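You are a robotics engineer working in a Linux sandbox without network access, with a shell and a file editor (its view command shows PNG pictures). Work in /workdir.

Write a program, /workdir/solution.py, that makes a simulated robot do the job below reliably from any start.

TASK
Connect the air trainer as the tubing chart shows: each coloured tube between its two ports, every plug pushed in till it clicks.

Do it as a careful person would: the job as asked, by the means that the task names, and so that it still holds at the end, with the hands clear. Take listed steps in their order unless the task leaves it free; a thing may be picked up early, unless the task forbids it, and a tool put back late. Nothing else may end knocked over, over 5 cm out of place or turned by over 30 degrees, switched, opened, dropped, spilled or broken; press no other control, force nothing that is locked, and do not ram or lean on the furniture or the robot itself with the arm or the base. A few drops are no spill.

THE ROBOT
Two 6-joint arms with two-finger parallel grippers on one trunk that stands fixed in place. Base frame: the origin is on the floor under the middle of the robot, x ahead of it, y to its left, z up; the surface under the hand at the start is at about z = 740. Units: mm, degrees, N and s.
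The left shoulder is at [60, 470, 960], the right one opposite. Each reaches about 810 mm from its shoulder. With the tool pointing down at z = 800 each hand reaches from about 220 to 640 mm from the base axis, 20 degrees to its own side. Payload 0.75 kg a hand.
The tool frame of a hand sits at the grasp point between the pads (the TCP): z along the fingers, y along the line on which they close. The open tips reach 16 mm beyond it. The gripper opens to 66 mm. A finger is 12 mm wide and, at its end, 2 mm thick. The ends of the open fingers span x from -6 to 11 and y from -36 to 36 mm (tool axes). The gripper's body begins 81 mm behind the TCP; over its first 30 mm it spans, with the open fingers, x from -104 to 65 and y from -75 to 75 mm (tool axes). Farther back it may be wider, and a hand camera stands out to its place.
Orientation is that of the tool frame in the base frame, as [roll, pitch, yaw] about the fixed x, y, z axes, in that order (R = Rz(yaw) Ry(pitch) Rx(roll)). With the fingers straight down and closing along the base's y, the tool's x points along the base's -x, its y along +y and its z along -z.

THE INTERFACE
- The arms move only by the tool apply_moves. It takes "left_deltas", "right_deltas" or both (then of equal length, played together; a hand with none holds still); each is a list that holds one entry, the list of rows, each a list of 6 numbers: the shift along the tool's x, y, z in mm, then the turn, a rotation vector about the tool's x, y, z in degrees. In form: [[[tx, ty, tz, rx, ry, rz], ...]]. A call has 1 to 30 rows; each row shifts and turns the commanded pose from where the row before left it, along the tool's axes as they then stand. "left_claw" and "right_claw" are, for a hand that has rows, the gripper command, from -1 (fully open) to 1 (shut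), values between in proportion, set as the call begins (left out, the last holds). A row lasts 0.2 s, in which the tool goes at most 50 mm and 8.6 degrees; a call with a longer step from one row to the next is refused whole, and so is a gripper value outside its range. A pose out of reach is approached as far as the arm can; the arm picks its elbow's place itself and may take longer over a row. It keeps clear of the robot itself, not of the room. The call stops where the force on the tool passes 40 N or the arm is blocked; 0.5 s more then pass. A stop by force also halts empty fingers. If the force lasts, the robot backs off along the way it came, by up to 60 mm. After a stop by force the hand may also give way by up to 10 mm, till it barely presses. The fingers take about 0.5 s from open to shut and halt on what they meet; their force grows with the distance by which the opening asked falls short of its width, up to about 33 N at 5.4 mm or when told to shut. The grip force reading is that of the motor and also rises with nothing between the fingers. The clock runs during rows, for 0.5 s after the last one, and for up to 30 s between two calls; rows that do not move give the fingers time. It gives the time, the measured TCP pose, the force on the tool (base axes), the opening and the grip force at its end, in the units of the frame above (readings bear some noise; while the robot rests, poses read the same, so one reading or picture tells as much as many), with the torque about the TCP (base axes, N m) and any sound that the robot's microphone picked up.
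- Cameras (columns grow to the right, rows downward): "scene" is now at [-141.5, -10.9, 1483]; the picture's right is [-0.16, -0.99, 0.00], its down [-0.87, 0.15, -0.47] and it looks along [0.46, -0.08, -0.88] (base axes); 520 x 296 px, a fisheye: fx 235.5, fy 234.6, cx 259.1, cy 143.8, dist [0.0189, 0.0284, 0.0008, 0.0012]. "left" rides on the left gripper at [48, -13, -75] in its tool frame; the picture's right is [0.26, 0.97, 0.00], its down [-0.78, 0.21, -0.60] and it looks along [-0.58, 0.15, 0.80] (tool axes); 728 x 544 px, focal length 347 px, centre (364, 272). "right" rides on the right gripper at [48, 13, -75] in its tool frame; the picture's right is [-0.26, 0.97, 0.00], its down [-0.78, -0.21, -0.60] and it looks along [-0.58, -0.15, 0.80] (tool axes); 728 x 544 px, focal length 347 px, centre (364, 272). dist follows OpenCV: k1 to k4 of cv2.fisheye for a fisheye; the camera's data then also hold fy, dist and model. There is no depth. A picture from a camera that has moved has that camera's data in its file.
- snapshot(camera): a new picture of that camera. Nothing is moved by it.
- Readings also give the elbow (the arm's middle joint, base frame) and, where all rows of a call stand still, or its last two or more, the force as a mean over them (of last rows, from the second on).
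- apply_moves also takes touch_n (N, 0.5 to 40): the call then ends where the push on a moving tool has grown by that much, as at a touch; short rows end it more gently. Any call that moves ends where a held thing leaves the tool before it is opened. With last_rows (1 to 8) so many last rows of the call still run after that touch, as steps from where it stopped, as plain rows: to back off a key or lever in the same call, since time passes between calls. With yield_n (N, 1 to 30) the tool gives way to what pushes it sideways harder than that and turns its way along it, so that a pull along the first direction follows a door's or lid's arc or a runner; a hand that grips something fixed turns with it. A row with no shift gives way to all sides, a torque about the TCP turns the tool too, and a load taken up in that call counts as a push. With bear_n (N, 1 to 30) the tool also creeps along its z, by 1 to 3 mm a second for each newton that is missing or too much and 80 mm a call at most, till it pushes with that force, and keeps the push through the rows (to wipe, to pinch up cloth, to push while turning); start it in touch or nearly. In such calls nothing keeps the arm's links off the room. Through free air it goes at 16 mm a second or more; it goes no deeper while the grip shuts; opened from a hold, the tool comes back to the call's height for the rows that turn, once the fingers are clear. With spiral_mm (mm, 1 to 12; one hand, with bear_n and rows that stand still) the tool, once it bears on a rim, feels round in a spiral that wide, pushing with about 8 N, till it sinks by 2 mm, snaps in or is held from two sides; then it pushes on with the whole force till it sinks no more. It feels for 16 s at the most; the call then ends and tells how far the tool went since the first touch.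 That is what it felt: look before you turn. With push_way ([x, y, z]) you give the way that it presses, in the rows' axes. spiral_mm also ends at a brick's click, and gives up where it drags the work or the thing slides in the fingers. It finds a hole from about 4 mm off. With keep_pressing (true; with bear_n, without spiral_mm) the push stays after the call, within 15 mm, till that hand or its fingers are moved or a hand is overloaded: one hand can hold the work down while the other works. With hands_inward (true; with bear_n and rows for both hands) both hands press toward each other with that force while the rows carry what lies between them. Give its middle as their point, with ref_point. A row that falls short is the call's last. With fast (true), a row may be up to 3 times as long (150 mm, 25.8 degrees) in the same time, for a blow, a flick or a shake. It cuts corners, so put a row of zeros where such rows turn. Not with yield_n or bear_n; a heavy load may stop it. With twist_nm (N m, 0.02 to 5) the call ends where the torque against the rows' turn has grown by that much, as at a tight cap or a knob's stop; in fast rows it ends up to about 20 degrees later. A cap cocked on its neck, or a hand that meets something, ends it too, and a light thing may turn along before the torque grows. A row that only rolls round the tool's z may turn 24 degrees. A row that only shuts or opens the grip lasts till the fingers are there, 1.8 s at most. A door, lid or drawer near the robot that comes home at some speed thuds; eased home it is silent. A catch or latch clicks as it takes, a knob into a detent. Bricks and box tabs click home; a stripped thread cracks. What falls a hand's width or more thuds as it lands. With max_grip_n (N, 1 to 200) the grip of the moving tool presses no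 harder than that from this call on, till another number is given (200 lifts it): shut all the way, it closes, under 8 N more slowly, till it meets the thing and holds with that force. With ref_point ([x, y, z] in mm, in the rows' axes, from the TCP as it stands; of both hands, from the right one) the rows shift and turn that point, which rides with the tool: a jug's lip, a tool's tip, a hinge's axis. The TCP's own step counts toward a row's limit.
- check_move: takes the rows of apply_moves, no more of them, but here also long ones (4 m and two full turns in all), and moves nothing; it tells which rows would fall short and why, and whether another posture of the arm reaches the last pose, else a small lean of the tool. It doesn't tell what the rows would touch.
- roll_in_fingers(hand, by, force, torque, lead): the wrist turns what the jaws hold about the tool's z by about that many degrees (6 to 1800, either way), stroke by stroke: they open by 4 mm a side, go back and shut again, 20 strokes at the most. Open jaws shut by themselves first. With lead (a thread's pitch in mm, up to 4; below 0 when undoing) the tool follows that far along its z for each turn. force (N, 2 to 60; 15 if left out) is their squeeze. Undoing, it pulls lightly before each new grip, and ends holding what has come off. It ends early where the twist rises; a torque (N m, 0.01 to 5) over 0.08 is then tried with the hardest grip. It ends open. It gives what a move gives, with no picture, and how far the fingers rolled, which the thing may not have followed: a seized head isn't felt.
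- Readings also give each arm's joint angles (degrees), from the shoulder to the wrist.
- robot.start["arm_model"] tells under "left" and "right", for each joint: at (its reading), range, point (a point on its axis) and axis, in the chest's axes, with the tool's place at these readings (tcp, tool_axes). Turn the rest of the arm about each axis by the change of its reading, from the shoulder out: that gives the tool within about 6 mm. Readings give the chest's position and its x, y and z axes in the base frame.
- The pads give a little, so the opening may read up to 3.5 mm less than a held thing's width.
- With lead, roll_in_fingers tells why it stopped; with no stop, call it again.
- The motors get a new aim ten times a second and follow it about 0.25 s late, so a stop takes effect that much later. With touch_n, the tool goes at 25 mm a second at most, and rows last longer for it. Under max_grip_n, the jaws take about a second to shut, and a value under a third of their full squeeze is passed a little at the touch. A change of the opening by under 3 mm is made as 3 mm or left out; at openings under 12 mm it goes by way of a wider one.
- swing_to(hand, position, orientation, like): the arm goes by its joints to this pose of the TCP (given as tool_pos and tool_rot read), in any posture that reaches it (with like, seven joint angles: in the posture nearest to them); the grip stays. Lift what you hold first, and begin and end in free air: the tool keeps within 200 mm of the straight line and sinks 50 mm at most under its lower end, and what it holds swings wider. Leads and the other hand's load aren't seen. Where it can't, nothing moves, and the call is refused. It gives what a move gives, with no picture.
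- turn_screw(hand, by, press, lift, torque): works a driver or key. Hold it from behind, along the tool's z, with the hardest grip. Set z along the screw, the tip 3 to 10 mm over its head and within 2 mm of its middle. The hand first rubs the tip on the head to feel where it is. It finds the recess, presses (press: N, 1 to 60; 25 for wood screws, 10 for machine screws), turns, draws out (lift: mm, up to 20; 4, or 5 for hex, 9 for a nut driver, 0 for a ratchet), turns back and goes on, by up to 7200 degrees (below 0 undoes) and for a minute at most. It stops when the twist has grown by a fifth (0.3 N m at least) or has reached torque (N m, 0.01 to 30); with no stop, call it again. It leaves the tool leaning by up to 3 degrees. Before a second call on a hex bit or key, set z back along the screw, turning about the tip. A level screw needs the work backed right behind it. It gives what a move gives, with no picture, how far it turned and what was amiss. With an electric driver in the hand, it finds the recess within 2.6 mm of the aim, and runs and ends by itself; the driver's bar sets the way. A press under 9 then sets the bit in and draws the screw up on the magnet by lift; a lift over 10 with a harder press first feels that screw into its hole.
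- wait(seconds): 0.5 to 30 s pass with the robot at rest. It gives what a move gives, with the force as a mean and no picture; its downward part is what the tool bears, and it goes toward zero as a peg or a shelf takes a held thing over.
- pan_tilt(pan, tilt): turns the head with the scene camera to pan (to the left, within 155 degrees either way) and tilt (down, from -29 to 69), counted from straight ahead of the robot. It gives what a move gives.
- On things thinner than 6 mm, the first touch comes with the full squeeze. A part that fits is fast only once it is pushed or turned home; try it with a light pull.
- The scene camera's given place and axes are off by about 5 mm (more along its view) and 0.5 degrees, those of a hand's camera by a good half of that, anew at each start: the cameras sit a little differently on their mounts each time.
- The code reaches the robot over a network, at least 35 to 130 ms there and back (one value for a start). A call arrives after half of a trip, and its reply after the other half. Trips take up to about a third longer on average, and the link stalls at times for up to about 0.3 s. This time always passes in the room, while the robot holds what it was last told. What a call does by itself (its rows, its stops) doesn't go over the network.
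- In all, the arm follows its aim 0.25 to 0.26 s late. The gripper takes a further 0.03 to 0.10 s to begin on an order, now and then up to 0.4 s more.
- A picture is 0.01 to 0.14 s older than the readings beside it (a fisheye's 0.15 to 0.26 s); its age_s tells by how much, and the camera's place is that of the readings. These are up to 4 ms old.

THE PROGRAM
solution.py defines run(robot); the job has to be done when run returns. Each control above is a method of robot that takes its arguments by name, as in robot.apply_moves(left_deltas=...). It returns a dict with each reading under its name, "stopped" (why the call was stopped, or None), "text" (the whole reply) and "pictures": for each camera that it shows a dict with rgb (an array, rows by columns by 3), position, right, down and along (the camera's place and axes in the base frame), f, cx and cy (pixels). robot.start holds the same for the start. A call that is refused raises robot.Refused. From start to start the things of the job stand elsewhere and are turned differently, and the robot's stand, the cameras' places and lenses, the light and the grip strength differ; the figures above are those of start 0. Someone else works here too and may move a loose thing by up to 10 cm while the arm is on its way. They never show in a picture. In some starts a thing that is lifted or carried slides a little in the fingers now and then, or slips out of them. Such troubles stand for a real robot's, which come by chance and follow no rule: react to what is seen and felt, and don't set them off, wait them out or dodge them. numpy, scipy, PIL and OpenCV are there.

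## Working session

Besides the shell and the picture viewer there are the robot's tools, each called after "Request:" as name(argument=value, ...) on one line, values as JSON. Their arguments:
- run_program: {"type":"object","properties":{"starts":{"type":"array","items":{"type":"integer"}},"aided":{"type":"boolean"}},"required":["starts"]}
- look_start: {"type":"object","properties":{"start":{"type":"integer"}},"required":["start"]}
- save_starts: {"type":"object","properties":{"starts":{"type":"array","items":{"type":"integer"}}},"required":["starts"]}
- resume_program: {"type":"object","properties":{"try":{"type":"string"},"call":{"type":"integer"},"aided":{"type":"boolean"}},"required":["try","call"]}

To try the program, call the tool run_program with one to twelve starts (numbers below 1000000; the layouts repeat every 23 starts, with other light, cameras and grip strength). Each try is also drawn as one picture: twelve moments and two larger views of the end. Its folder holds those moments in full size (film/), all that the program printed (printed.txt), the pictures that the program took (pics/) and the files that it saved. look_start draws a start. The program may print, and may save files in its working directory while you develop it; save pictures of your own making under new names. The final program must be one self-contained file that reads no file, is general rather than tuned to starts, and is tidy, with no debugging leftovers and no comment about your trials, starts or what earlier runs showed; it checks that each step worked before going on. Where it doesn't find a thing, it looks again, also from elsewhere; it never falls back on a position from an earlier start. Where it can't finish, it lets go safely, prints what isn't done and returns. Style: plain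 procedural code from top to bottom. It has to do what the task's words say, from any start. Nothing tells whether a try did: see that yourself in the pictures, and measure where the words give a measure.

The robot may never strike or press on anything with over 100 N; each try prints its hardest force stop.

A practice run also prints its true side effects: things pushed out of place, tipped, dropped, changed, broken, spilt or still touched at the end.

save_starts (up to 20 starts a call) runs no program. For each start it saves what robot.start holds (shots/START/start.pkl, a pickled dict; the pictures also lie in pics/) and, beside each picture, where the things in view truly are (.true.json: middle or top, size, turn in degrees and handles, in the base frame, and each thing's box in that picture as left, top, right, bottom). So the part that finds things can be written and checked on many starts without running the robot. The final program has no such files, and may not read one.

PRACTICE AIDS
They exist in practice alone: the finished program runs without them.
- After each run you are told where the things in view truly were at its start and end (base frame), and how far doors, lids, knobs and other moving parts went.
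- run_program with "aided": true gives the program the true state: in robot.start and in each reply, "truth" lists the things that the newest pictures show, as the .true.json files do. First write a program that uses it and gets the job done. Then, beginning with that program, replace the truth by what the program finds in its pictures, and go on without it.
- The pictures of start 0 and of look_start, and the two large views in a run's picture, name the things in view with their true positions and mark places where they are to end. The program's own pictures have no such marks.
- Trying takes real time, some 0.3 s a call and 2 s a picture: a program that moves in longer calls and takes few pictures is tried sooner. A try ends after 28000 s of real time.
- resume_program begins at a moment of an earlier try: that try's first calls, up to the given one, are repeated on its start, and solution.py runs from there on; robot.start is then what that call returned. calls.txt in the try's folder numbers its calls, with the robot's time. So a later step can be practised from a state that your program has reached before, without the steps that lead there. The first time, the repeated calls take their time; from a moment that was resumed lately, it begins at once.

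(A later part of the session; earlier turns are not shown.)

View /workdir/tmp/charts.png

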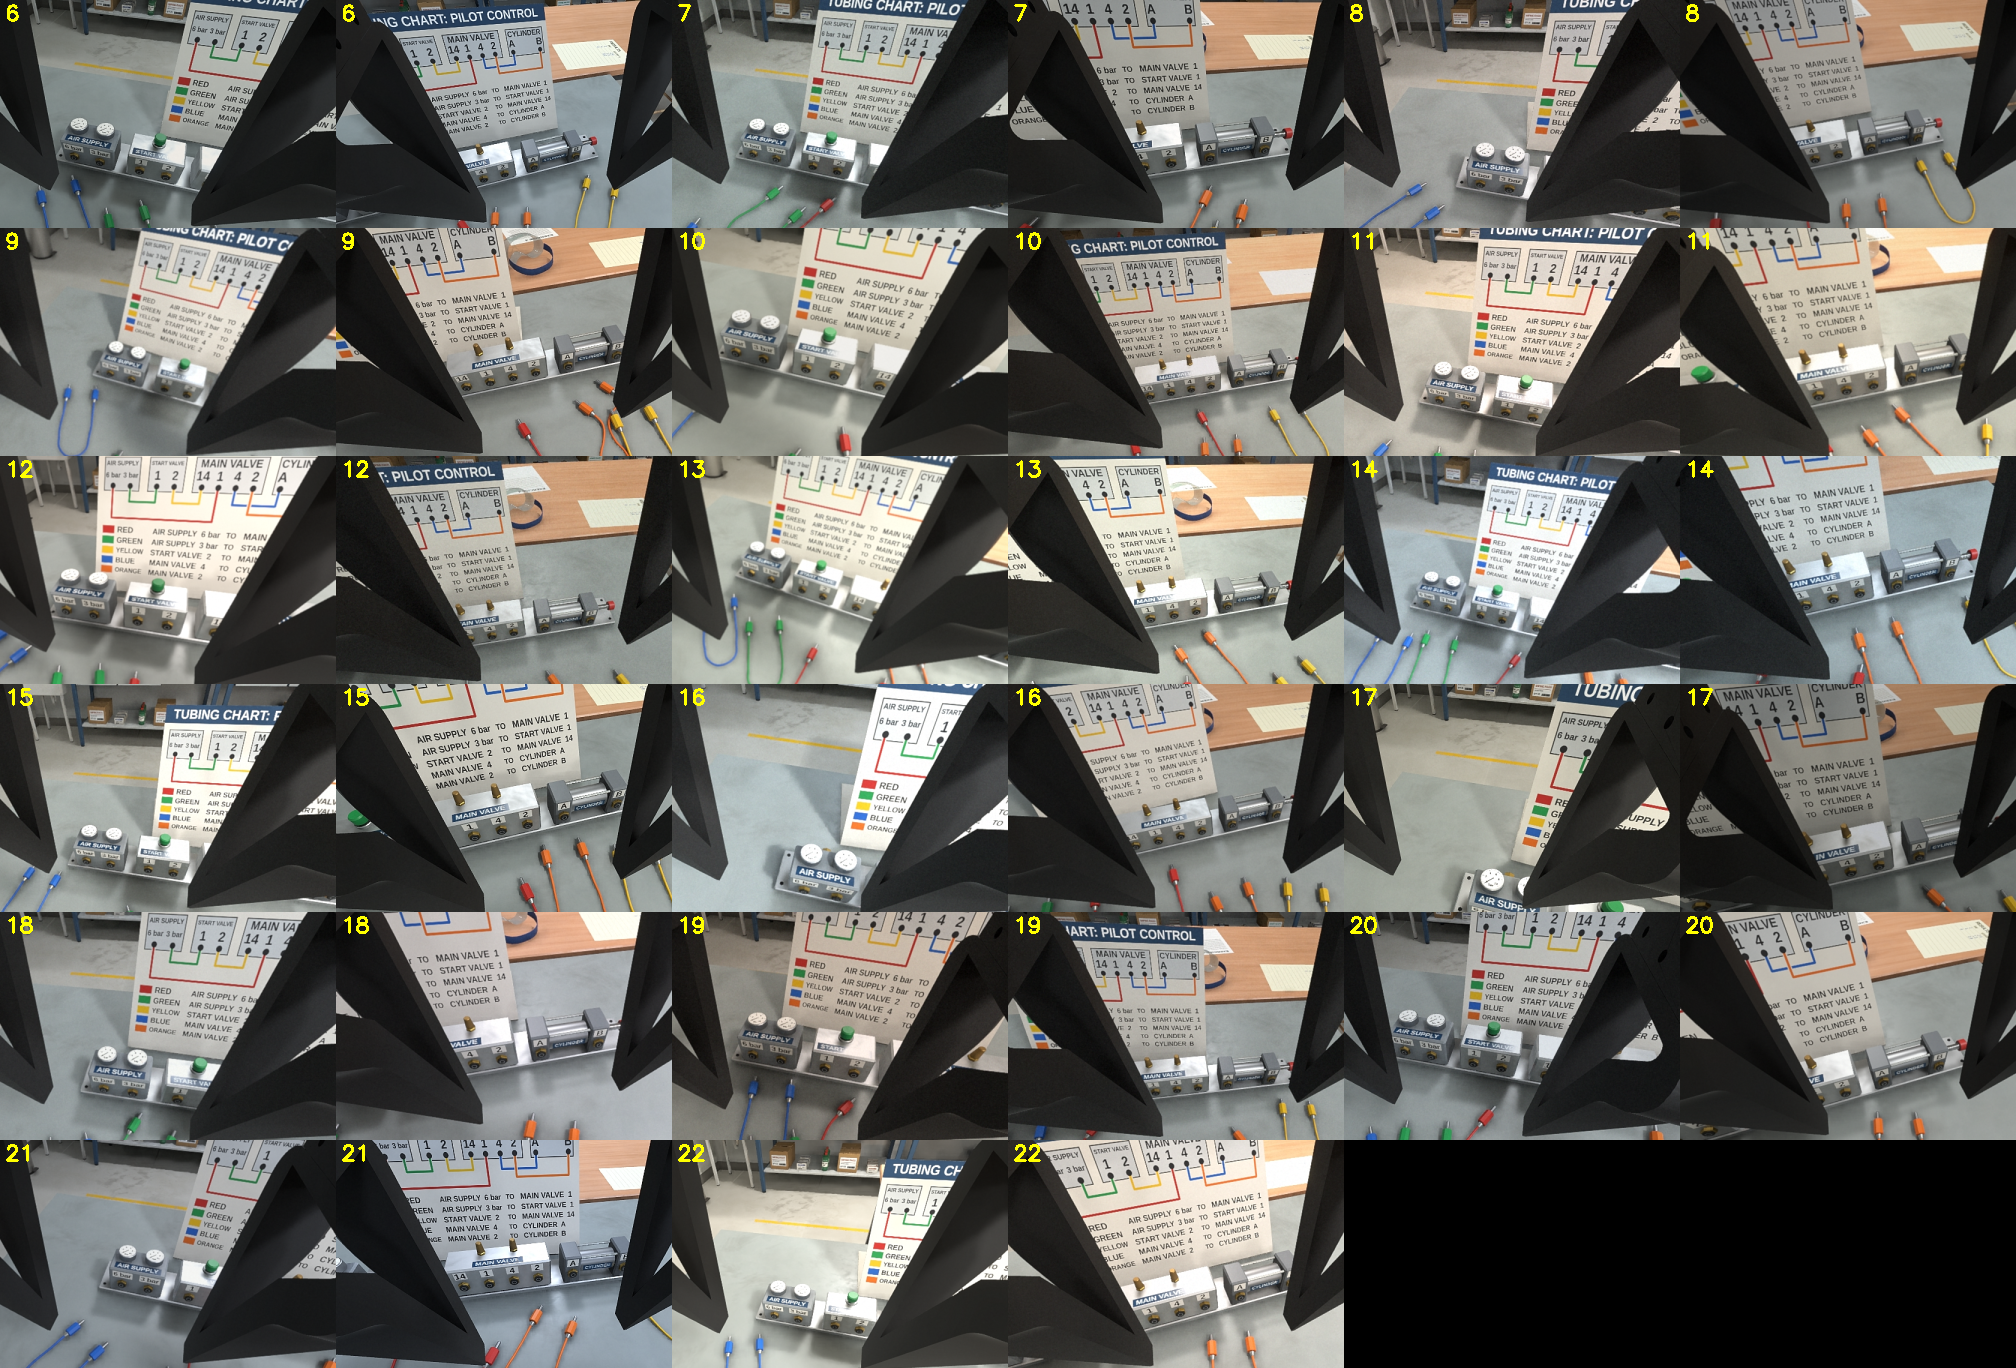

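```bash
cd /workdir; cat > solution.py <<'EOF'
import time, pickle, os
import numpy as np
from scipy.spatial.transform import Rotation as Rot

def pose(r, h):
    return np.array(r[h+'_tool_pos'], float), Rot.from_euler('xyz', r[h+'_tool_rot'], degrees=True).as_matrix()

def tool_R(tilt, yaw=0, roll=0):
    R0 = np.diag([-1., 1, -1])
    return Rot.from_euler('z', yaw, degrees=True).as_matrix() @ Rot.from_euler('x', roll, degrees=True).as_matrix() @ Rot.from_euler('y', -tilt, degrees=True).as_matrix() @ R0

def rows_to(p0, R0, p1, R1, step=40, ang=8):
    rv = Rot.from_matrix(R0.T @ R1).as_rotvec(degrees=True)
    n = int(max(1, np.ceil(np.linalg.norm(p1-p0)/step), np.ceil(np.linalg.norm(rv)/ang)))
    rows = []
    for i in range(n):
        R = R0 @ Rot.from_rotvec(rv*i/n, degrees=True).as_matrix()
        rows.append([float(v) for v in (*(R.T @ (p1-p0)/n), *(rv/n))])
    return rows

def run(robot):
    print(os.getcwd(), dir(robot))
    log = []
    cmd = {h: pose(robot.start, h) for h in ('left', 'right')}
    def go(h, p, R, **kw):
        t = time.time()
        p = np.array(p, float)
        rows = rows_to(*cmd[h], p, R)
        r = robot.apply_moves(**{h+'_deltas': [rows]}, **kw)
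        cmd[h] = (p, R)
        pm, Rm = pose(r, h)
        print(h, 'cmd', p, 'err', np.round(pm-p, 1), np.round(Rot.from_matrix(Rm @ R.T).as_rotvec(degrees=True), 1), r['stopped'], r['time'], 'real %.1f' % (time.time()-t), list(r['pictures']), r[h+'_force'], r[h+'_joint angles'])
        log.append(r)
        return r
    r = go('left', [400, 140, 850], tool_R(30), left_claw=0.0)
    print(r['text'])
    print(r.keys())
    for i in range(2):
        go('left', [400, 140, 850], tool_R(30))
    go('left', [450, 140, 810], tool_R(30))
    go('left', [480, 160, 785], tool_R(30), left_claw=-1)
    go('left', [480, 100, 785], tool_R(30))
    go('left', [480, 40, 785], tool_R(30))
    go('left', [480, 41, 785], tool_R(30), left_claw=0.55)
    go('left', [480, 42, 785], tool_R(30))
    go('left', [480, 43, 785], tool_R(30))
    go('left', [480, 44, 785], tool_R(30), left_claw=1)
    go('left', [400, 300, 900], tool_R(30))
    go('right', [400, -140, 850], tool_R(30))
    go('right', [480, -240, 785], tool_R(30))
    go('right', [480, -160, 785], tool_R(30))
    go('right', [480, -80, 785], tool_R(30))
    go('right', [480, -20, 785], tool_R(30))
    go('right', [400, -300, 900], tool_R(30), right_claw=1)
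    t = time.time()
    r = robot.pan_tilt(pan=0, tilt=50)
    print(r['text'], time.time()-t)
    log.append(r)
    t = time.time()
    r = robot.snapshot(camera='scene')
    print(r['text'], time.time()-t, r.keys())
    log.append(r)
    print(robot.check_move(left_deltas=[[[0, -500, 0, 0, 0, 0]]]))
    pickle.dump(log, open('log.pkl', 'wb'))
EOF
```

```text
(no output)
```

Request:
run_program(starts=[0], aided=true)

```text
start 0: the program ran to its end; ended at 23 s after 21 calls; force stops 0; side effects: none; picture: runs/004_start0/film.png
truly, at the start (base frame, mm): red link tube middle [329.0, 30.0, 743.0]; red tube plug middle [478.0, 41.0, 747.0], turned -116.0 degrees; red tube plug middle [412.0, -94.0, 747.0], turned -116.0 degrees; green link tube middle [380.0, 177.0, 743.0]; green tube plug middle [474.0, 191.0, 747.0], turned -103.0 degrees; green tube plug middle [459.0, 124.0, 747.0], turned -102.0 degrees; yellow link tube middle [259.0, -236.0, 745.0]; yellow tube plug middle [351.0, -213.0, 748.0], turned -97.0 degrees; yellow tube plug middle [344.0, -279.0, 748.0], turned -96.0 degrees; blue link tube middle [309.0, 319.0, 743.0]; blue tube plug middle [409.0, 313.0, 747.0], turned -113.0 degrees; blue tube plug middle [382.0, 251.0, 747.0], turned -113.0 degrees; orange link tube middle [326.0, -229.0, 743.0]; orange tube plug middle [405.0, -149.0, 747.0], turned -62.0 degrees; orange tube plug middle [436.0, -209.0, 747.0], turned -62.0 degrees; start valve button middle [567.0, 63.0, 830.0], slid to -0.0 (shut 0.0, open 5.0)
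truly, at the end (base frame, mm): red link tube middle [329.0, 30.0, 743.0]; red tube plug middle [478.0, 41.0, 747.0], turned -116.0 degrees; red tube plug middle [412.0, -94.0, 747.0], turned -116.0 degrees; green link tube middle [380.0, 177.0, 743.0]; green tube plug middle [474.0, 191.0, 747.0], turned -103.0 degrees; green tube plug middle [459.0, 124.0, 747.0], turned -102.0 degrees; yellow link tube middle [259.0, -236.0, 745.0]; blue link tube middle [309.0, 319.0, 743.0]; blue tube plug middle [409.0, 313.0, 747.0], turned -113.0 degrees; blue tube plug middle [382.0, 251.0, 747.0], turned -113.0 degrees; orange link tube middle [326.0, -229.0, 743.0]; orange tube plug middle [405.0, -149.0, 747.0], turned -62.0 degrees; orange tube plug middle [436.0, -209.0, 747.0], turned -62.0 degrees; start valve button middle [567.0, 63.0, 830.0], slid to -0.0 (shut 0.0, open 5.0); tubing chart middle [745.0, -167.0, 873.0], turned -89.0 degrees
truly, parts that move: start valve button slides from 0 (shut) to 5 (open) mm: -0 at the start, -0 to -0 on the way, -0 at the end
.0], [392.0, -84.0, 747.0], [458.0, 50.0, 747.0], [297.0, 104.0, 742.0]], 'top_z': 747.0}, {'name': 'red tube plug', 'centre': [478.0, 41.0, 747.0], 'size': [15.0, 15.0, 49.0], 'yaw': -116.0, 'tilt': 90, 'foot_top_z': [740.0, 755.0]}, {'name': 'red tube plug', 'centre': [412.0, -94.0, 747.0], 'size': [15.0, 15.0, 49.0], 'yaw': -116.0, 'tilt': 90, 'foot_top_z': [740.0, 755.0]}, {'name': 'green link tube', 'centre': [380.0, 177.0, 743.0], 'corners': [[332.0, 165.0, 742.0], [437.0, 129.0, 747.0], [452.0, 196.0, 747.0], [344.0, 213.0, 742.0]], 'top_z': 747.0}, {'name': 'green tube plug', 'centre': [474.0, 191.0, 747.0], 'size': [15.0, 15.0, 49.0], 'yaw': -103.0, 'tilt': 90, 'foot_top_z': [740.0, 755.0]},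 {'name': 'green tube plug', 'centre': [459.0, 124.0, 747.0], 'size': [15.0, 15.0, 49.0], 'yaw': -102.0, 'tilt': 90, 'foot_top_z': [740.0, 755.0]}, {'name': 'yellow link tube', 'centre': [259.0, -236.0, 745.0], 'corners': [[212.0, -249.0, 744.0], [322.0, -276.0, 748.0], [328.0, -210.0, 748.0], [216.0, -208.0, 742.0]], 'top_z': 748.0}, {'name': 'yellow tube plug', 'centre': [351.0, -213.0, 748.0], 'size': [15.0, 15.0, 49.0], 'yaw': -97.0, 'tilt': 89, 'foot_top_z': [740.0, 756.0]}, {'name': 'yellow tube plug', 'centre': [344.0, -279.0, 748.0], 'size': [15.0, 15.0, 49.0], 'yaw': -96.0, 'tilt': 89, 'foot_top_z': [740.0, 756.0]}, {'name': 'blue link tube', 'centre': [309.0, 319.0, 743.0], 'corners': [[252.0, 318.0, 742.0], [361.0, 260.0, 747.0], [388.0, 322.0, 747.0], [273.0, 359.0, 742.0]], 'top_z': 747.0}, {'name': 'blue tube plug', 'centre': [409.0, 313.0, 747.0], 'size': [15.0, 15.0, 49.0], 'yaw': -113.0, 'tilt': 90, 'foot_top_z': [740.0, 755.0]}, {'name': 'blue tube plug', 'centre': [382.0, 251.0, 747.0], 'size': [15.0, 15.0, 49.0], 'yaw': -113.0, 'tilt': 90, 'foot_top_z': [740.0, 755.0]}, {'name': 'orange link tube', 'centre': [326.0, -229.0, 743.0], 'corners': [[261.0, -237.0, 742.0], [282.0, -278.0, 742.0], [416.0, -220.0, 747.0], [385.0, -159.0, 747.0]], 'top_z': 747.0}, {'name': 'orange tube plug', 'centre': [405.0, -149.0, 747.0], 'size': [15.0, 15.0, 49.0], 'yaw': -62.0, 'tilt': 90, 'foot_top_z': [740.0, 755.0]}, {'name': 'orange tube plug', 'centre': [436.0, -209.0, 747.0], 'size': [15.0, 15.0, 49.0], 'yaw': -62.0, 'tilt': 90, 'foot_top_z': [740.0, 755.0]}, {'name': 'start valve button', 'centre': [567.0, 63.0, 830.0], 'handles': [[567.0, 63.0, 837.0]], 'moves': 'slides', 'axis': [0.0, 0.0, -1.0], 'now': -0.0, 'shut_open': [0.0, 5.0]}], 'pictures': {}}
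```

```bash
cd /workdir; ls runs/004_start0 runs/004_start0/pics; cut -c1-420 runs/004_start0/printed.txt; cat runs/004_start0/calls.txt | cut -c1-200 | head -30
```

```text
runs/004_start0:
calls.txt
film
film.png
log.pkl
pics
printed.txt
solution.py

runs/004_start0/pics:
000_left.json
000_left.png
000_right.json
000_right.png
000_scene.json
000_scene.png
023_scene.json
023_scene.png
/workdir/runs/004_start0 ['Refused', '__class__', '__delattr__', '__dict__', '__dir__', '__doc__', '__eq__', '__firstlineno__', '__format__', '__ge__', '__getattr__', '__getattribute__', '__getstate__', '__gt__', '__hash__', '__init__', '__init_subclass__', '__le__', '__lt__', '__module__', '__ne__', '__new__', '__reduce__', '__reduce_ex__', '__repr__', '__setattr__', '__sizeof__', '__static_attributes__', '__str__',
left cmd [400. 140. 850.] err [0.9 1.1 7.7] [-0.6  0.1  0.7] None 1.4 real 0.4 [] [0.4, -0.2, 1.3] [53.7, 22.6, 0.0, 105.1, -38.4, 40.1, 81.7]
time: 1.4
left_tool_pos: [400.9, 141.1, 857.7]
left_tool_rot: [-179.3, 29.9, -179.0]
left_force: [0.4, -0.2, 1.3]
left_torque: [0.0, 0.03, -0.05]
left_grip_width: 33.0
left_gripper_force: 0.2
left_joint angles: [53.7, 22.6, 0.0, 105.1, -38.4, 40.1, 81.7]
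left_elbow: [161.0, 332.9, 1214.0]
right_tool_pos: [309.1, -171.6, 1061.3]
right_tool_rot: [-179.1, -0.9, -179.8]
right_force: [-0.7, -1.5, -0.8]
right_torque: [0.0, -0.06, 0.0]
right_grip_width: 65.9
right_gripper_force: 0.0
right_joint angles: [50.1, 6.5, 0.0, 81.6, 0.1, 93.1, 49.9]
right_elbow: [120.1, -398.2, 1250.9]
left joints allow a turn about the tool's z of: [250.0, -90.0]
chest position: [0.0, 0.1, 960.0]
chest axes: [[1.0, 0.0, 0.0], [0.0, 1.0, 0.0], [0.0, 0.0, 1.0]]
head pan, tilt: [-9.5, 62.1]
dict_keys(['stopped', 'text', 'time', 'left_tool_pos', 'left_tool_rot', 'left_force', 'left_torque', 'left_grip_width', 'left_gripper_force', 'left_joint angles', 'left_elbow', 'right_tool_pos', 'right_tool_rot', 'right_force', 'right_torque', 'right_grip_width', 'right_gripper_force', 'right_joint angles', 'right_elbow', "left joints allow a turn about the tool's z of", 'chest position', 'chest axes', 'head pan, til
left cmd [400. 140. 850.] err [1.8 0.7 6.8] [-0.5 -0.2  0.3] None 2.2 real 0.2 [] [1.8, -0.5, 1.8] [53.7, 22.7, 0.0, 105.2, -39.0, 39.8, 81.9]
left cmd [400. 140. 850.] err [1.7 0.7 6.6] [-0.5 -0.2  0.3] None 3.0 real 0.2 [] [1.3, -0.7, 0.8] [53.7, 22.7, 0.0, 105.2, -39.0, 39.8, 81.9]
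left cmd [450. 140. 810.] err [-4.2  0.5  1.9] [-0.   0.4  0.4] None 4.0 real 0.3 [] [-3.0, 1.8, 2.1] [49.0, 32.3, 0.0, 98.5, -39.8, 35.8, 79.4]
left cmd [480. 160. 785.] err [-4.1  0.   1.5] [-0.1  0.4  0.6] None 5.0 real 0.2 [] [-3.6, 3.1, 1.6] [44.4, 36.4, 0.0, 97.0, -41.5, 31.6, 77.9]
left cmd [480. 100. 785.] err [-1.3  2.   2. ] [-0.1  0.2  0.5] None 6.0 real 0.3 [] [-3.2, 4.0, 0.9] [49.1, 42.8, 0.0, 84.0, -36.8, 38.9, 75.7]
left cmd [480.  40. 785.] err [0.3 1.7 1.9] [0.1 0.2 0.4] None 7.0 real 0.5 [] [-4.3, 4.6, 0.5] [53.2, 51.2, 0.0, 66.8, -32.5, 48.2, 72.6]
left cmd [480.  41. 785.] err [ 0.2 -0.5  1.9] [-0.   0.4  0.3] None 7.8 real 0.2 [] [-2.5, 2.5, 1.4] [53.2, 51.4, 0.0, 66.5, -32.1, 48.2, 72.2]
left cmd [480.  42. 785.] err [ 0.2 -2.3  2. ] [-0.2  0.3  0.2] None 8.6 real 0.2 [] [0.2, -0.7, 1.3] [53.2, 51.4, 0.0, 66.5, -32.1, 48.0, 72.2]
left cmd [480.  43. 785.] err [ 0.3 -3.6  1.9] [-0.3  0.3  0.2] None 9.4 real 0.2 [] [1.8, -2.2, 0.4] [53.2, 51.4, 0.0, 66.5, -32.1, 47.9, 72.2]
left cmd [480.  44. 785.] err [-0.6 -2.1 -0.2] [ 0.2  0.4 -0. ] None 10.7 real 0.3 [] [0.3, 0.2, 0.5] [53.2, 51.4, 0.0, 66.9, -32.3, 47.9, 72.2]
left cmd [400. 300. 900.] err [-0.1 -4.7 -1.6] [-0.2  0.4  0.2] None 12.9 real 0.5 [] [1.8, -3.3, -1.1] [35.8, 0.7, 0.0, 127.9, -33.7, 31.2, 62.0]
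right cmd [ 400. -140.  850.] err [ 2.5 -0.1  5. ] [ 0.7  0.1 -0.4] None 14.7 real 0.6 [] [0.4, 0.2, 1.4] [53.5, 23.0, 0.0, 105.0, -38.6, 39.5, 81.7]
right cmd [ 480. -240.  785.] err [2.8 3.6 4.3] [ 0.8 -0.3 -0.5] None 16.1 real 0.3 [] [-0.1, 0.1, 1.4] [35.8, 30.1, 0.0, 109.3, -49.2, 22.4, 79.6]
right cmd [ 480. -160.  785.] err [-0.8 -3.   1.1] [ 0.2  0.1 -0.1] None 17.1 real 0.3 [] [-3.2, -2.7, 0.5] [43.8, 36.4, 0.0, 97.2, -42.1, 30.8, 77.6]
right cmd [480. -80. 785.] err [-0.7 -2.5  1.3] [ 0.   0.1 -0.1] None 18.1 real 0.2 [] [-2.4, -3.0, 0.7] [50.5, 45.3, 0.0, 79.1, -35.6, 41.4, 74.7]
right cmd [480. -20. 785.] err [-0.3 -2.6  1.1] [-0.2  0.1 -0.2] None 19.1 real 0.5 [] [-2.4, -5.6, 1.7] [54.4, 54.5, 0.0, 60.4, -31.4, 51.3, 71.5]
right cmd [ 400. -300.  900.] err [ 2.8  1.6 -3.3] [ 0.2  0.2 -0.2] None 21.2 real 0.5 [] [1.7, 3.3, -1.9] [35.2, 1.0, 0.0, 127.9, -34.2, 30.6, 62.1]
time: 22.5
left_tool_pos: [398.3, 296.6, 898.7]
left_tool_rot: [-179.8, 29.5, -179.7]
left_force: [1.9, -1.5, -0.5]
left_torque: [0.02, 0.0, 0.05]
left_grip_width: 0.0
left_gripper_force: 25.4
left_joint angles: [35.8, 0.4, 0.0, 128.2, -33.5, 31.2, 61.8]
left_elbow: [110.1, 434.0, 1259.9]
right_tool_pos: [402.1, -298.4, 896.8]
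right_tool_rot: [179.8, 29.7, 179.6]
right_force: [2.5, 3.1, -1.3]
right_torque: [-0.03, -0.03, -0.05]
right_grip_width: 0.0
right_gripper_force: 25.5
right_joint angles: [35.2, 0.9, 0.0, 128.1, -34.1, 30.5, 62.0]
right_elbow: [111.9, -433.0, 1258.8]
chest position: [0.0, 0.1, 960.0]
chest axes: [[1.0, 0.0, 0.0], [0.0, 1.0, 0.0], [0.0, 0.0, 1.0]]
head pan, tilt: [0.0, 50.1] 0.23199200630187988
taken 0.6435222625732422 dict_keys(['stopped', 'text', 'taken', 'truth', 'pictures'])
{'stopped': None, 'text': 'left hand would fall short: row 1 (row 1: joint 2 at its end (1 is at the shoulder); short by 127.0 mm and 0.0 degrees; no clear posture reaches the last pose from here)', 'left hand would fall short': 'row 1 (row 1: joint 2 at its end (1 is at the shoulder); short by 127.0 mm and 0.0 degrees; no clear posture reaches the last pose from here)', 'truth': [{'name': 'red link tube', 'centre': 
1 1.4 s apply_moves
2 2.2 s apply_moves
3 3.0 s apply_moves
4 4.0 s apply_moves
5 5.0 s apply_moves
6 6.0 s apply_moves
7 7.0 s apply_moves
8 7.8 s apply_moves
9 8.6 s apply_moves
10 9.4 s apply_moves
11 10.7 s apply_moves
12 12.9 s apply_moves
13 14.7 s apply_moves
14 16.1 s apply_moves
15 17.1 s apply_moves
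16 18.1 s apply_moves
17 19.1 s apply_moves
18 21.2 s apply_moves
19 22.5 s pan_tilt
20 22.6 s snapshot
21 22.7 s check_move
```

```bash
cd /workdir; python3 - <<'EOF'
s=open('solution.py').read()
s=s[:s.index('def run(robot)')]
s+='''
def run(robot):
    log = []
    cmd = {h: pose(robot.start, h) for h in ('left', 'right')}
    def go(h, p, R, snap=True, **kw):
        t = time.time()
        p = np.array(p, float)
        rows = rows_to(*cmd[h], p, R)
        r = robot.apply_moves(**{h+'_deltas': [rows]}, **kw)
        cmd[h] = (p, R)
        if snap:
            r = robot.wait(seconds=0.5)
            s = robot.snapshot(camera=h)
            r['pictures'] = s['pictures']
        pm, Rm = pose(r, h)
        print(h, 'cmd', p, 'err', np.round(pm-p, 1), np.round(Rot.from_matrix(Rm @ R.T).as_rotvec(degrees=True), 1), r['stopped'], r['time'], 'real %.1f' % (time.time()-t), r[h+'_grip_width'])
        log.append(r)
        return r
    r = go('left', [400, 140, 850], tool_R(30), left_claw=-1)
    go('left', [450, 140, 810], tool_R(30))
    go('left', [480, 180, 785], tool_R(30), left_claw=-1)
    go('left', [480, 110, 785], tool_R(30), left_claw=0)
    go('left', [480, 40, 785], tool_R(30), left_claw=0.55)
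    go('left', [470, 40, 790], tool_R(45), left_claw=1)
    go('left', [420, 0, 830], tool_R(50), left_claw=-1)
    go('left', [400, 300, 900], tool_R(30), False)
    go('right', [400, -140, 850], tool_R(30))
    go('right', [480, -280, 785], tool_R(30))
    go('right', [480, -200, 785], tool_R(30))
    go('right', [480, -120, 785], tool_R(30), right_claw=0)
    go('right', [480, -50, 785], tool_R(30), right_claw=0.55)
    go('right', [470, -50, 790], tool_R(45), right_claw=1)
    go('right', [400, -400, 900], tool_R(30), False, right_claw=1)
    r = robot.pan_tilt(pan=0, tilt=50)
    r = robot.snapshot(camera='scene')
    log.append(r)
    pickle.dump(log, open('log.pkl', 'wb'))
'''
open('solution.py','w').write(s)
EOF
```

```text
(no output)
```

Request:
run_program(starts=[0])

```text
start 0: the program ran to its end; ended at 37 s after 43 calls; force stops 0; side effects: none; picture: runs/005_start0/film.png
truly, at the start (base frame, mm): red link tube middle [329.0, 30.0, 743.0]; red tube plug middle [478.0, 41.0, 747.0], turned -116.0 degrees; red tube plug middle [412.0, -94.0, 747.0], turned -116.0 degrees; green link tube middle [380.0, 177.0, 743.0]; green tube plug middle [474.0, 191.0, 747.0], turned -103.0 degrees; green tube plug middle [459.0, 124.0, 747.0], turned -102.0 degrees; yellow link tube middle [259.0, -236.0, 745.0]; yellow tube plug middle [351.0, -213.0, 748.0], turned -97.0 degrees; yellow tube plug middle [344.0, -279.0, 748.0], turned -96.0 degrees; blue link tube middle [309.0, 319.0, 743.0]; blue tube plug middle [409.0, 313.0, 747.0], turned -113.0 degrees; blue tube plug middle [382.0, 251.0, 747.0], turned -113.0 degrees; orange link tube middle [326.0, -229.0, 743.0]; orange tube plug middle [405.0, -149.0, 747.0],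 turned -62.0 degrees; orange tube plug middle [436.0, -209.0, 747.0], turned -62.0 degrees; start valve button middle [567.0, 63.0, 830.0], slid to -0.0 (shut 0.0, open 5.0)
truly, at the end (base frame, mm): red link tube middle [329.0, 30.0, 743.0]; red tube plug middle [478.0, 41.0, 747.0], turned -116.0 degrees; green link tube middle [380.0, 177.0, 743.0]; green tube plug middle [474.0, 191.0, 747.0], turned -103.0 degrees; green tube plug middle [459.0, 124.0, 747.0], turned -102.0 degrees; blue link tube middle [309.0, 319.0, 743.0]; orange link tube middle [326.0, -229.0, 743.0]; start valve button middle [567.0, 63.0, 830.0], slid to -0.0 (shut 0.0, open 5.0); tubing chart middle [745.0, -167.0, 873.0], turned -89.0 degrees
truly, parts that move: start valve button slides from 0 (shut) to 5 (open) mm: -0 at the start, -0 to -0 on the way, -0 at the end
left cmd [400. 140. 850.] err [1.8 0.7 6.7] [-0.5 -0.2  0.3] None 2.5 real 1.3 65.9
left cmd [450. 140. 810.] err [-4.2  1.4  1.6] [-0.1  0.4  0.4] None 4.7 real 1.0 65.9
left cmd [480. 180. 785.] err [ 0.6 -5.4  6.4] [-0.8 -0.2  0.5] None 6.9 real 1.2 65.9
left cmd [480. 110. 785.] err [-2.3 -1.4  1. ] [-0.   0.4  0.3] None 9.1 real 1.0 33.0
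left cmd [480.  40. 785.] err [-2.8 -0.7  0.5] [-0.1  0.2  0.3] None 11.3 real 1.2 15.0
left cmd [470.  40. 790.] err [  0.3   1.2 -10.5] [0.9 0.7 0.2] None 13.5 real 1.1 0.0
left cmd [420.   0. 830.] err [ -1.1   3.1 -14. ] [1.9 0.8 0. ] None 15.7 real 1.0 65.5
left cmd [400. 300. 900.] err [ 1.2 -3.5 -2.2] [-0.3 -0.1  0.1] None 18.0 real 0.6 65.5
right cmd [ 400. -140.  850.] err [3.8 1.4 6. ] [ 0.3 -0.3 -0.3] None 21.0 real 1.5 65.9
right cmd [ 480. -280.  785.] err [1.7 4.4 4.9] [ 0.7 -0.2 -0.3] None 23.8 real 1.4 65.9
right cmd [ 480. -200.  785.] err [-1.7 -1.2  3.2] [ 0.2  0.2 -0.2] None 26.0 real 1.0 65.9
right cmd [ 480. -120.  785.] err [-1.2 -1.   1.4] [ 0.1 -0.  -0.3] None 28.2 real 1.0 33.0
right cmd [480. -50. 785.] err [-0.5 -0.6  0.3] [ 0.   0.3 -0.1] None 30.4 real 1.2 15.0
right cmd [470. -50. 790.] err [  1.1  -2.7 -11.8] [-1.   0.7 -0.1] None 32.6 real 1.2 0.0
right cmd [ 400. -400.  900.] err [ 1.3  3.5 -2.3] [0.4 0.1 0.1] None 35.4 real 0.6 0.0
```

```bash
cd /workdir; ls runs/005_start0/pics | grep png; cat > mont.py <<'EOF'
import cv2, sys, numpy as np
def mont(files, out, cols=3, scale=1.0, rot=True):
    ims=[]
    for f in files:
        im=cv2.imread(f) if isinstance(f,str) else f
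        if rot and im.shape[:2]==(544,728): im=cv2.rotate(im,cv2.ROTATE_180)
        if scale!=1: im=cv2.resize(im,None,fx=scale,fy=scale,interpolation=cv2.INTER_AREA if scale<1 else cv2.INTER_CUBIC)
        im=im.copy()
        if isinstance(f,str): cv2.putText(im,f.split('/')[-1][:-4],(5,20),0,0.6,(0,255,255),2)
        ims.append(im)
    H=max(i.shape[0] for i in ims); W=max(i.shape[1] for i in ims)
    ims=[cv2.copyMakeBorder(i,0,H-i.shape[0],0,W-i.shape[1],0) for i in ims]
    while len(ims)%cols: ims.append(ims[0]*0)
    cv2.imwrite(out,np.vstack([np.hstack(ims[r:r+cols]) for r in range(0,len(ims),cols)]))
if __name__=='__main__':
    mont(sys.argv[4:],sys.argv[1],int(sys.argv[2]),float(sys.argv[3]))
EOF
python3 mont.py tmp/a.png 3 0.9 $(ls runs/005_start0/pics/*left.png | tail -n +2 | sed -n '1p;3,7p')
python3 mont.py tmp/b.png 3 0.9 $(ls runs/005_start0/pics/*right.png | tail -n +2)
```

```text
000_left.png
000_right.png
000_scene.png
003_left.png
006_left.png
010_left.png
013_left.png
017_left.png
020_left.png
023_left.png
028_right.png
032_right.png
035_right.png
038_right.png
042_right.png
045_right.png
049_scene.png
```

View /workdir/tmp/a.png

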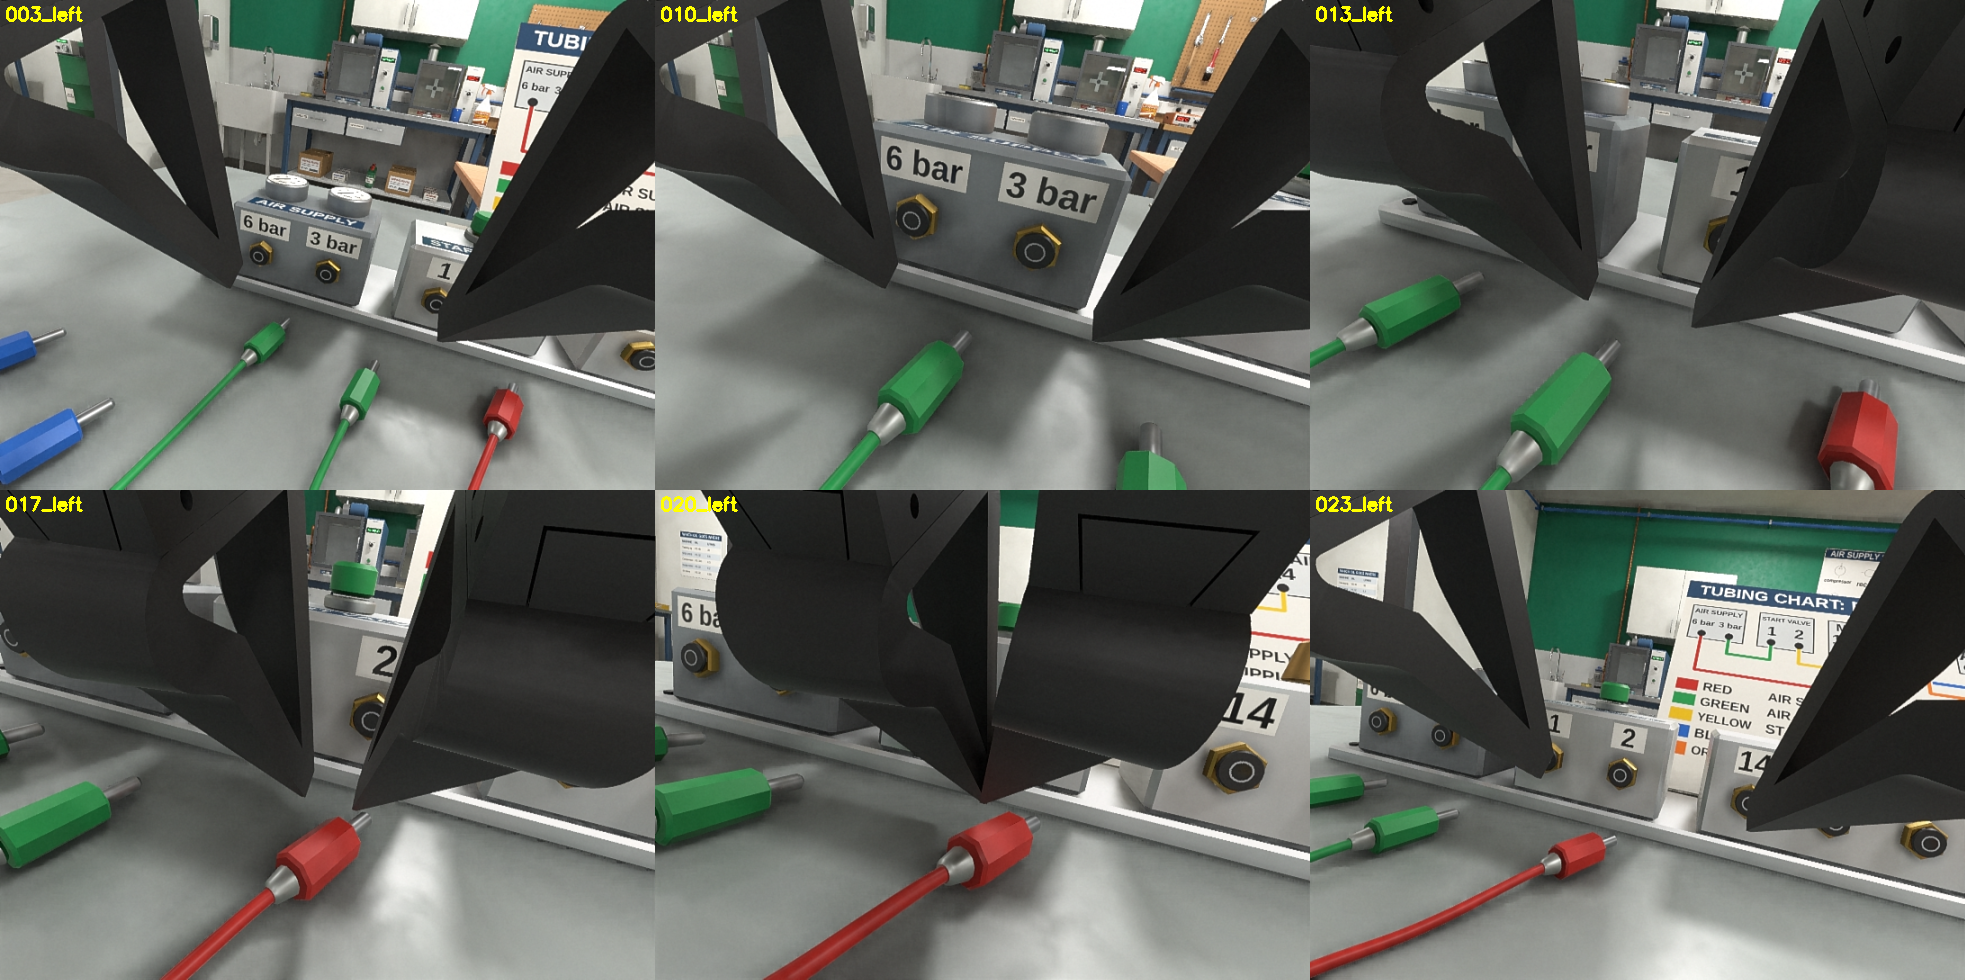

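View /workdir/tmp/b.png

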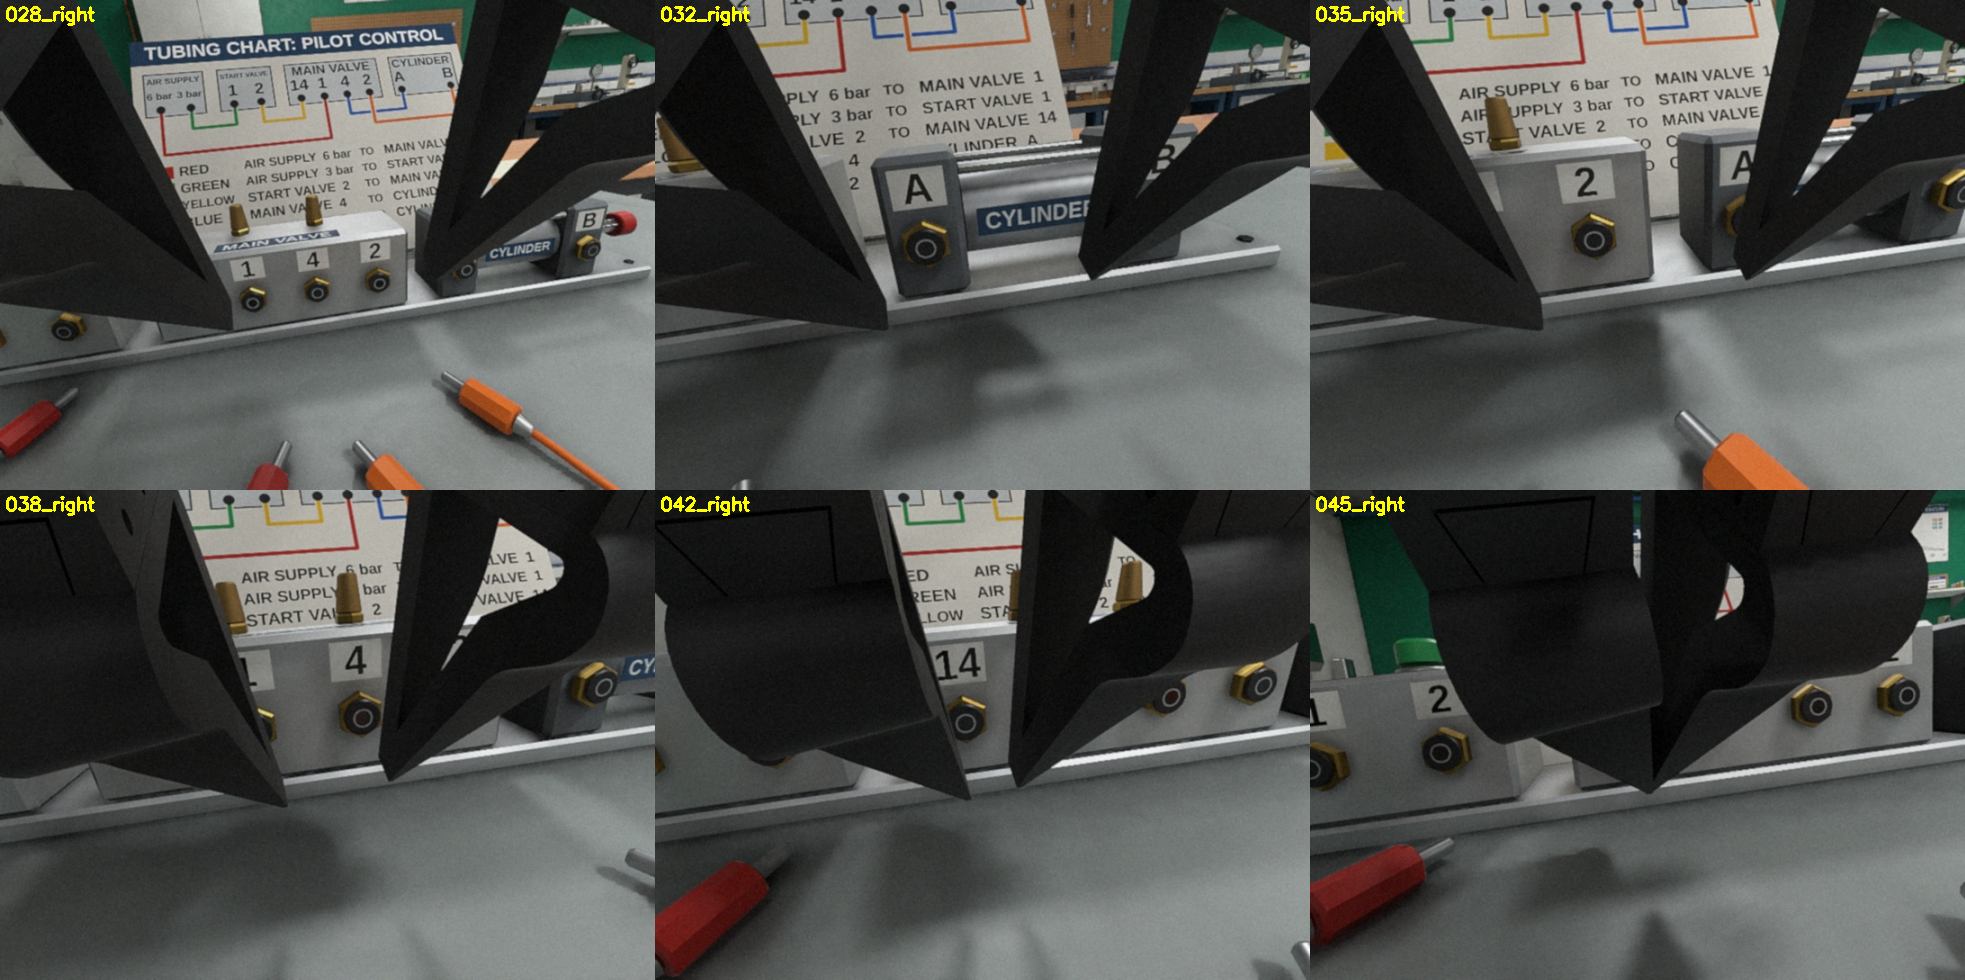

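```bash
cd /workdir; python3 - <<'EOF'
import cv2, numpy as np
from mont import mont
def crop(f,x,y,w,s):
    im=cv2.rotate(cv2.imread(f),cv2.ROTATE_180)
    return cv2.resize(im[y-w:y+w,x-w:x+w],None,fx=s,fy=s,interpolation=cv2.INTER_CUBIC)
P='runs/005_start0/pics/'
mont([crop(P+'010_left.png',420,270,50,5),crop(P+'020_left.png',645,310,50,5),crop(P+'032_right.png',300,270,50,5),crop(P+'010_left.png',290,430,83,3),crop(P+'020_left.png',83,350,83,3),crop(P+'003_left.png',83,461,83,3)],'tmp/a.png',3)
EOF
```

```text
(no output)
```

View /workdir/tmp/a.png

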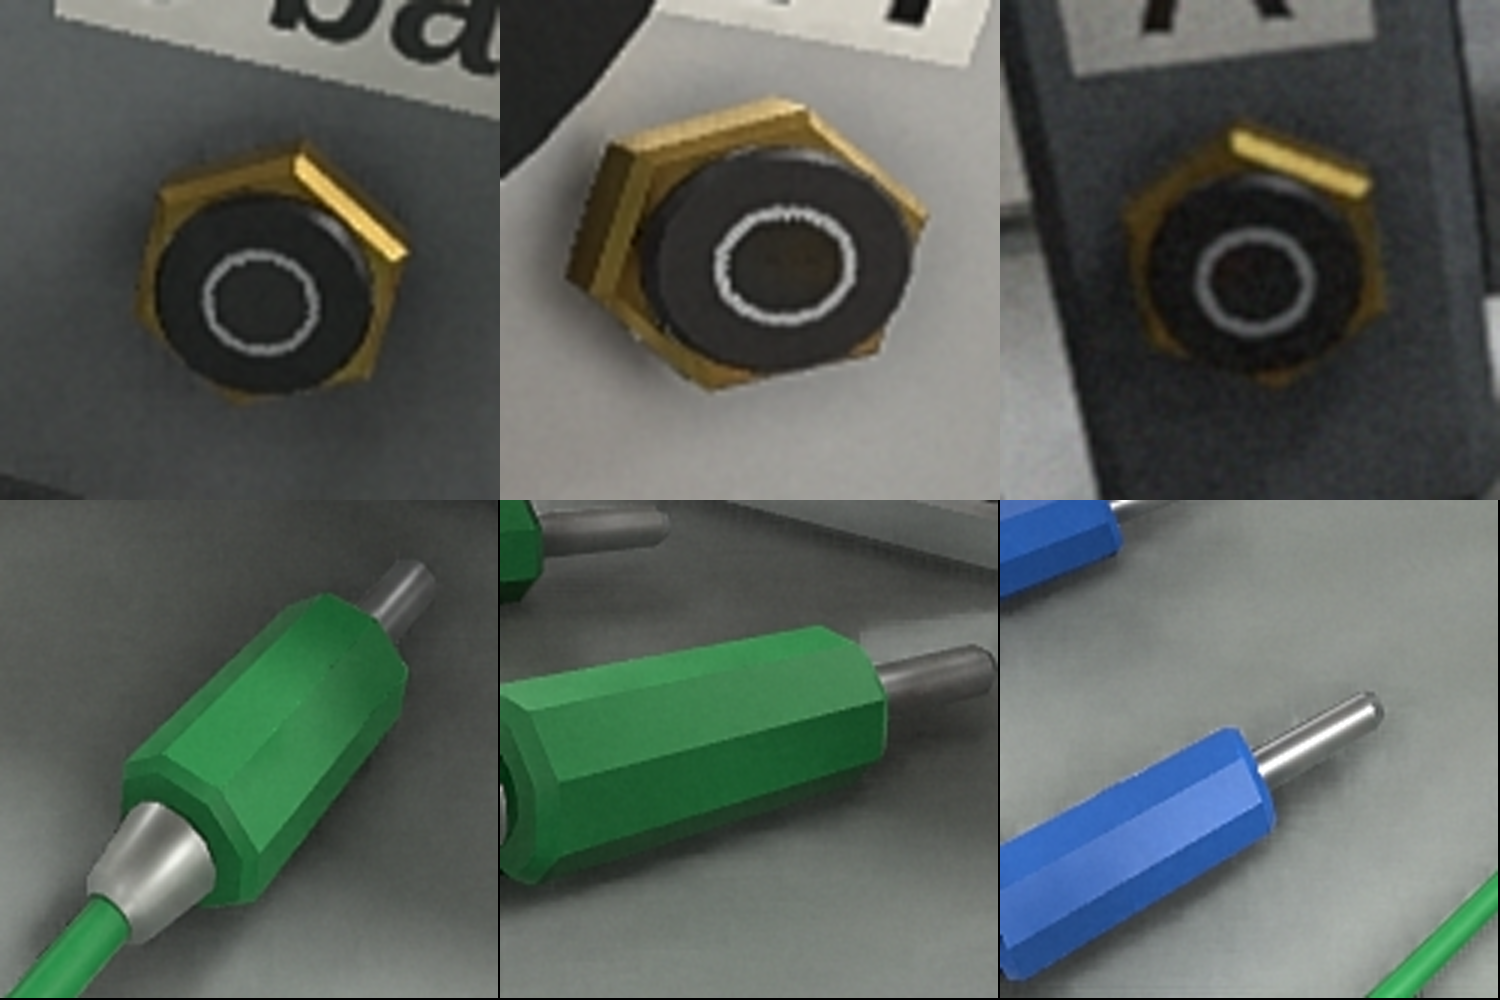

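```bash
cd /workdir; cat > dev.py <<'EOF'
import cv2, json, numpy as np, pickle
from scipy.spatial.transform import Rotation as Rot
def load(f):
    d=json.load(open(f[:-4]+'.json'))
    d['rgb']=cv2.imread(f)[:,:,::-1].copy()
    return d
def cam(d):
    R=np.array([d['right'],d['down'],d['along']],float).T
    u,s,vt=np.linalg.svd(R)
    return np.array(d['position'],float), u@vt
F=346.8; C0=np.array([364.,272.])
def proj(c,P):
    q=(np.asarray(P,float)-c[0])@c[1]
    return q[...,:2]/q[...,2:3]*F+C0
def rect(rgb,c,x,y0,y1,z0,z1,res):
    Y,Z=np.meshgrid(np.arange(y0,y1,-res),np.arange(z0,z1,-res))
    P=np.stack([Y*0+x,Y,Z],-1)
    uv=proj(c,P).astype(np.float32)
    uv[((P-c[0])@c[1])[...,2]<1]=-1
    return cv2.remap(rgb,uv[...,0],uv[...,1],cv2.INTER_CUBIC)
EOF
python3 - <<'EOF'
from dev import *
import glob
ims=[]
for f in ['003_left','006_left','023_left','028_right','032_right']:
    d=load('runs/005_start0/pics/'+f+'.png')
    im=rect(d['rgb'],cam(d),540,240,-380,850,720,0.33)[:,:,::-1].copy()
    for y in range(200,-380,-50):
        cv2.putText(im,str(y),(int((240-y)/0.33),15),0,0.5,(0,255,255),1); cv2.line(im,(int((240-y)/0.33),0),(int((240-y)/0.33),30),(0,255,255))
    ims.append(im)
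cv2.imwrite('tmp/a.png',np.vstack(ims))
EOF
```

```text
(no output)
```

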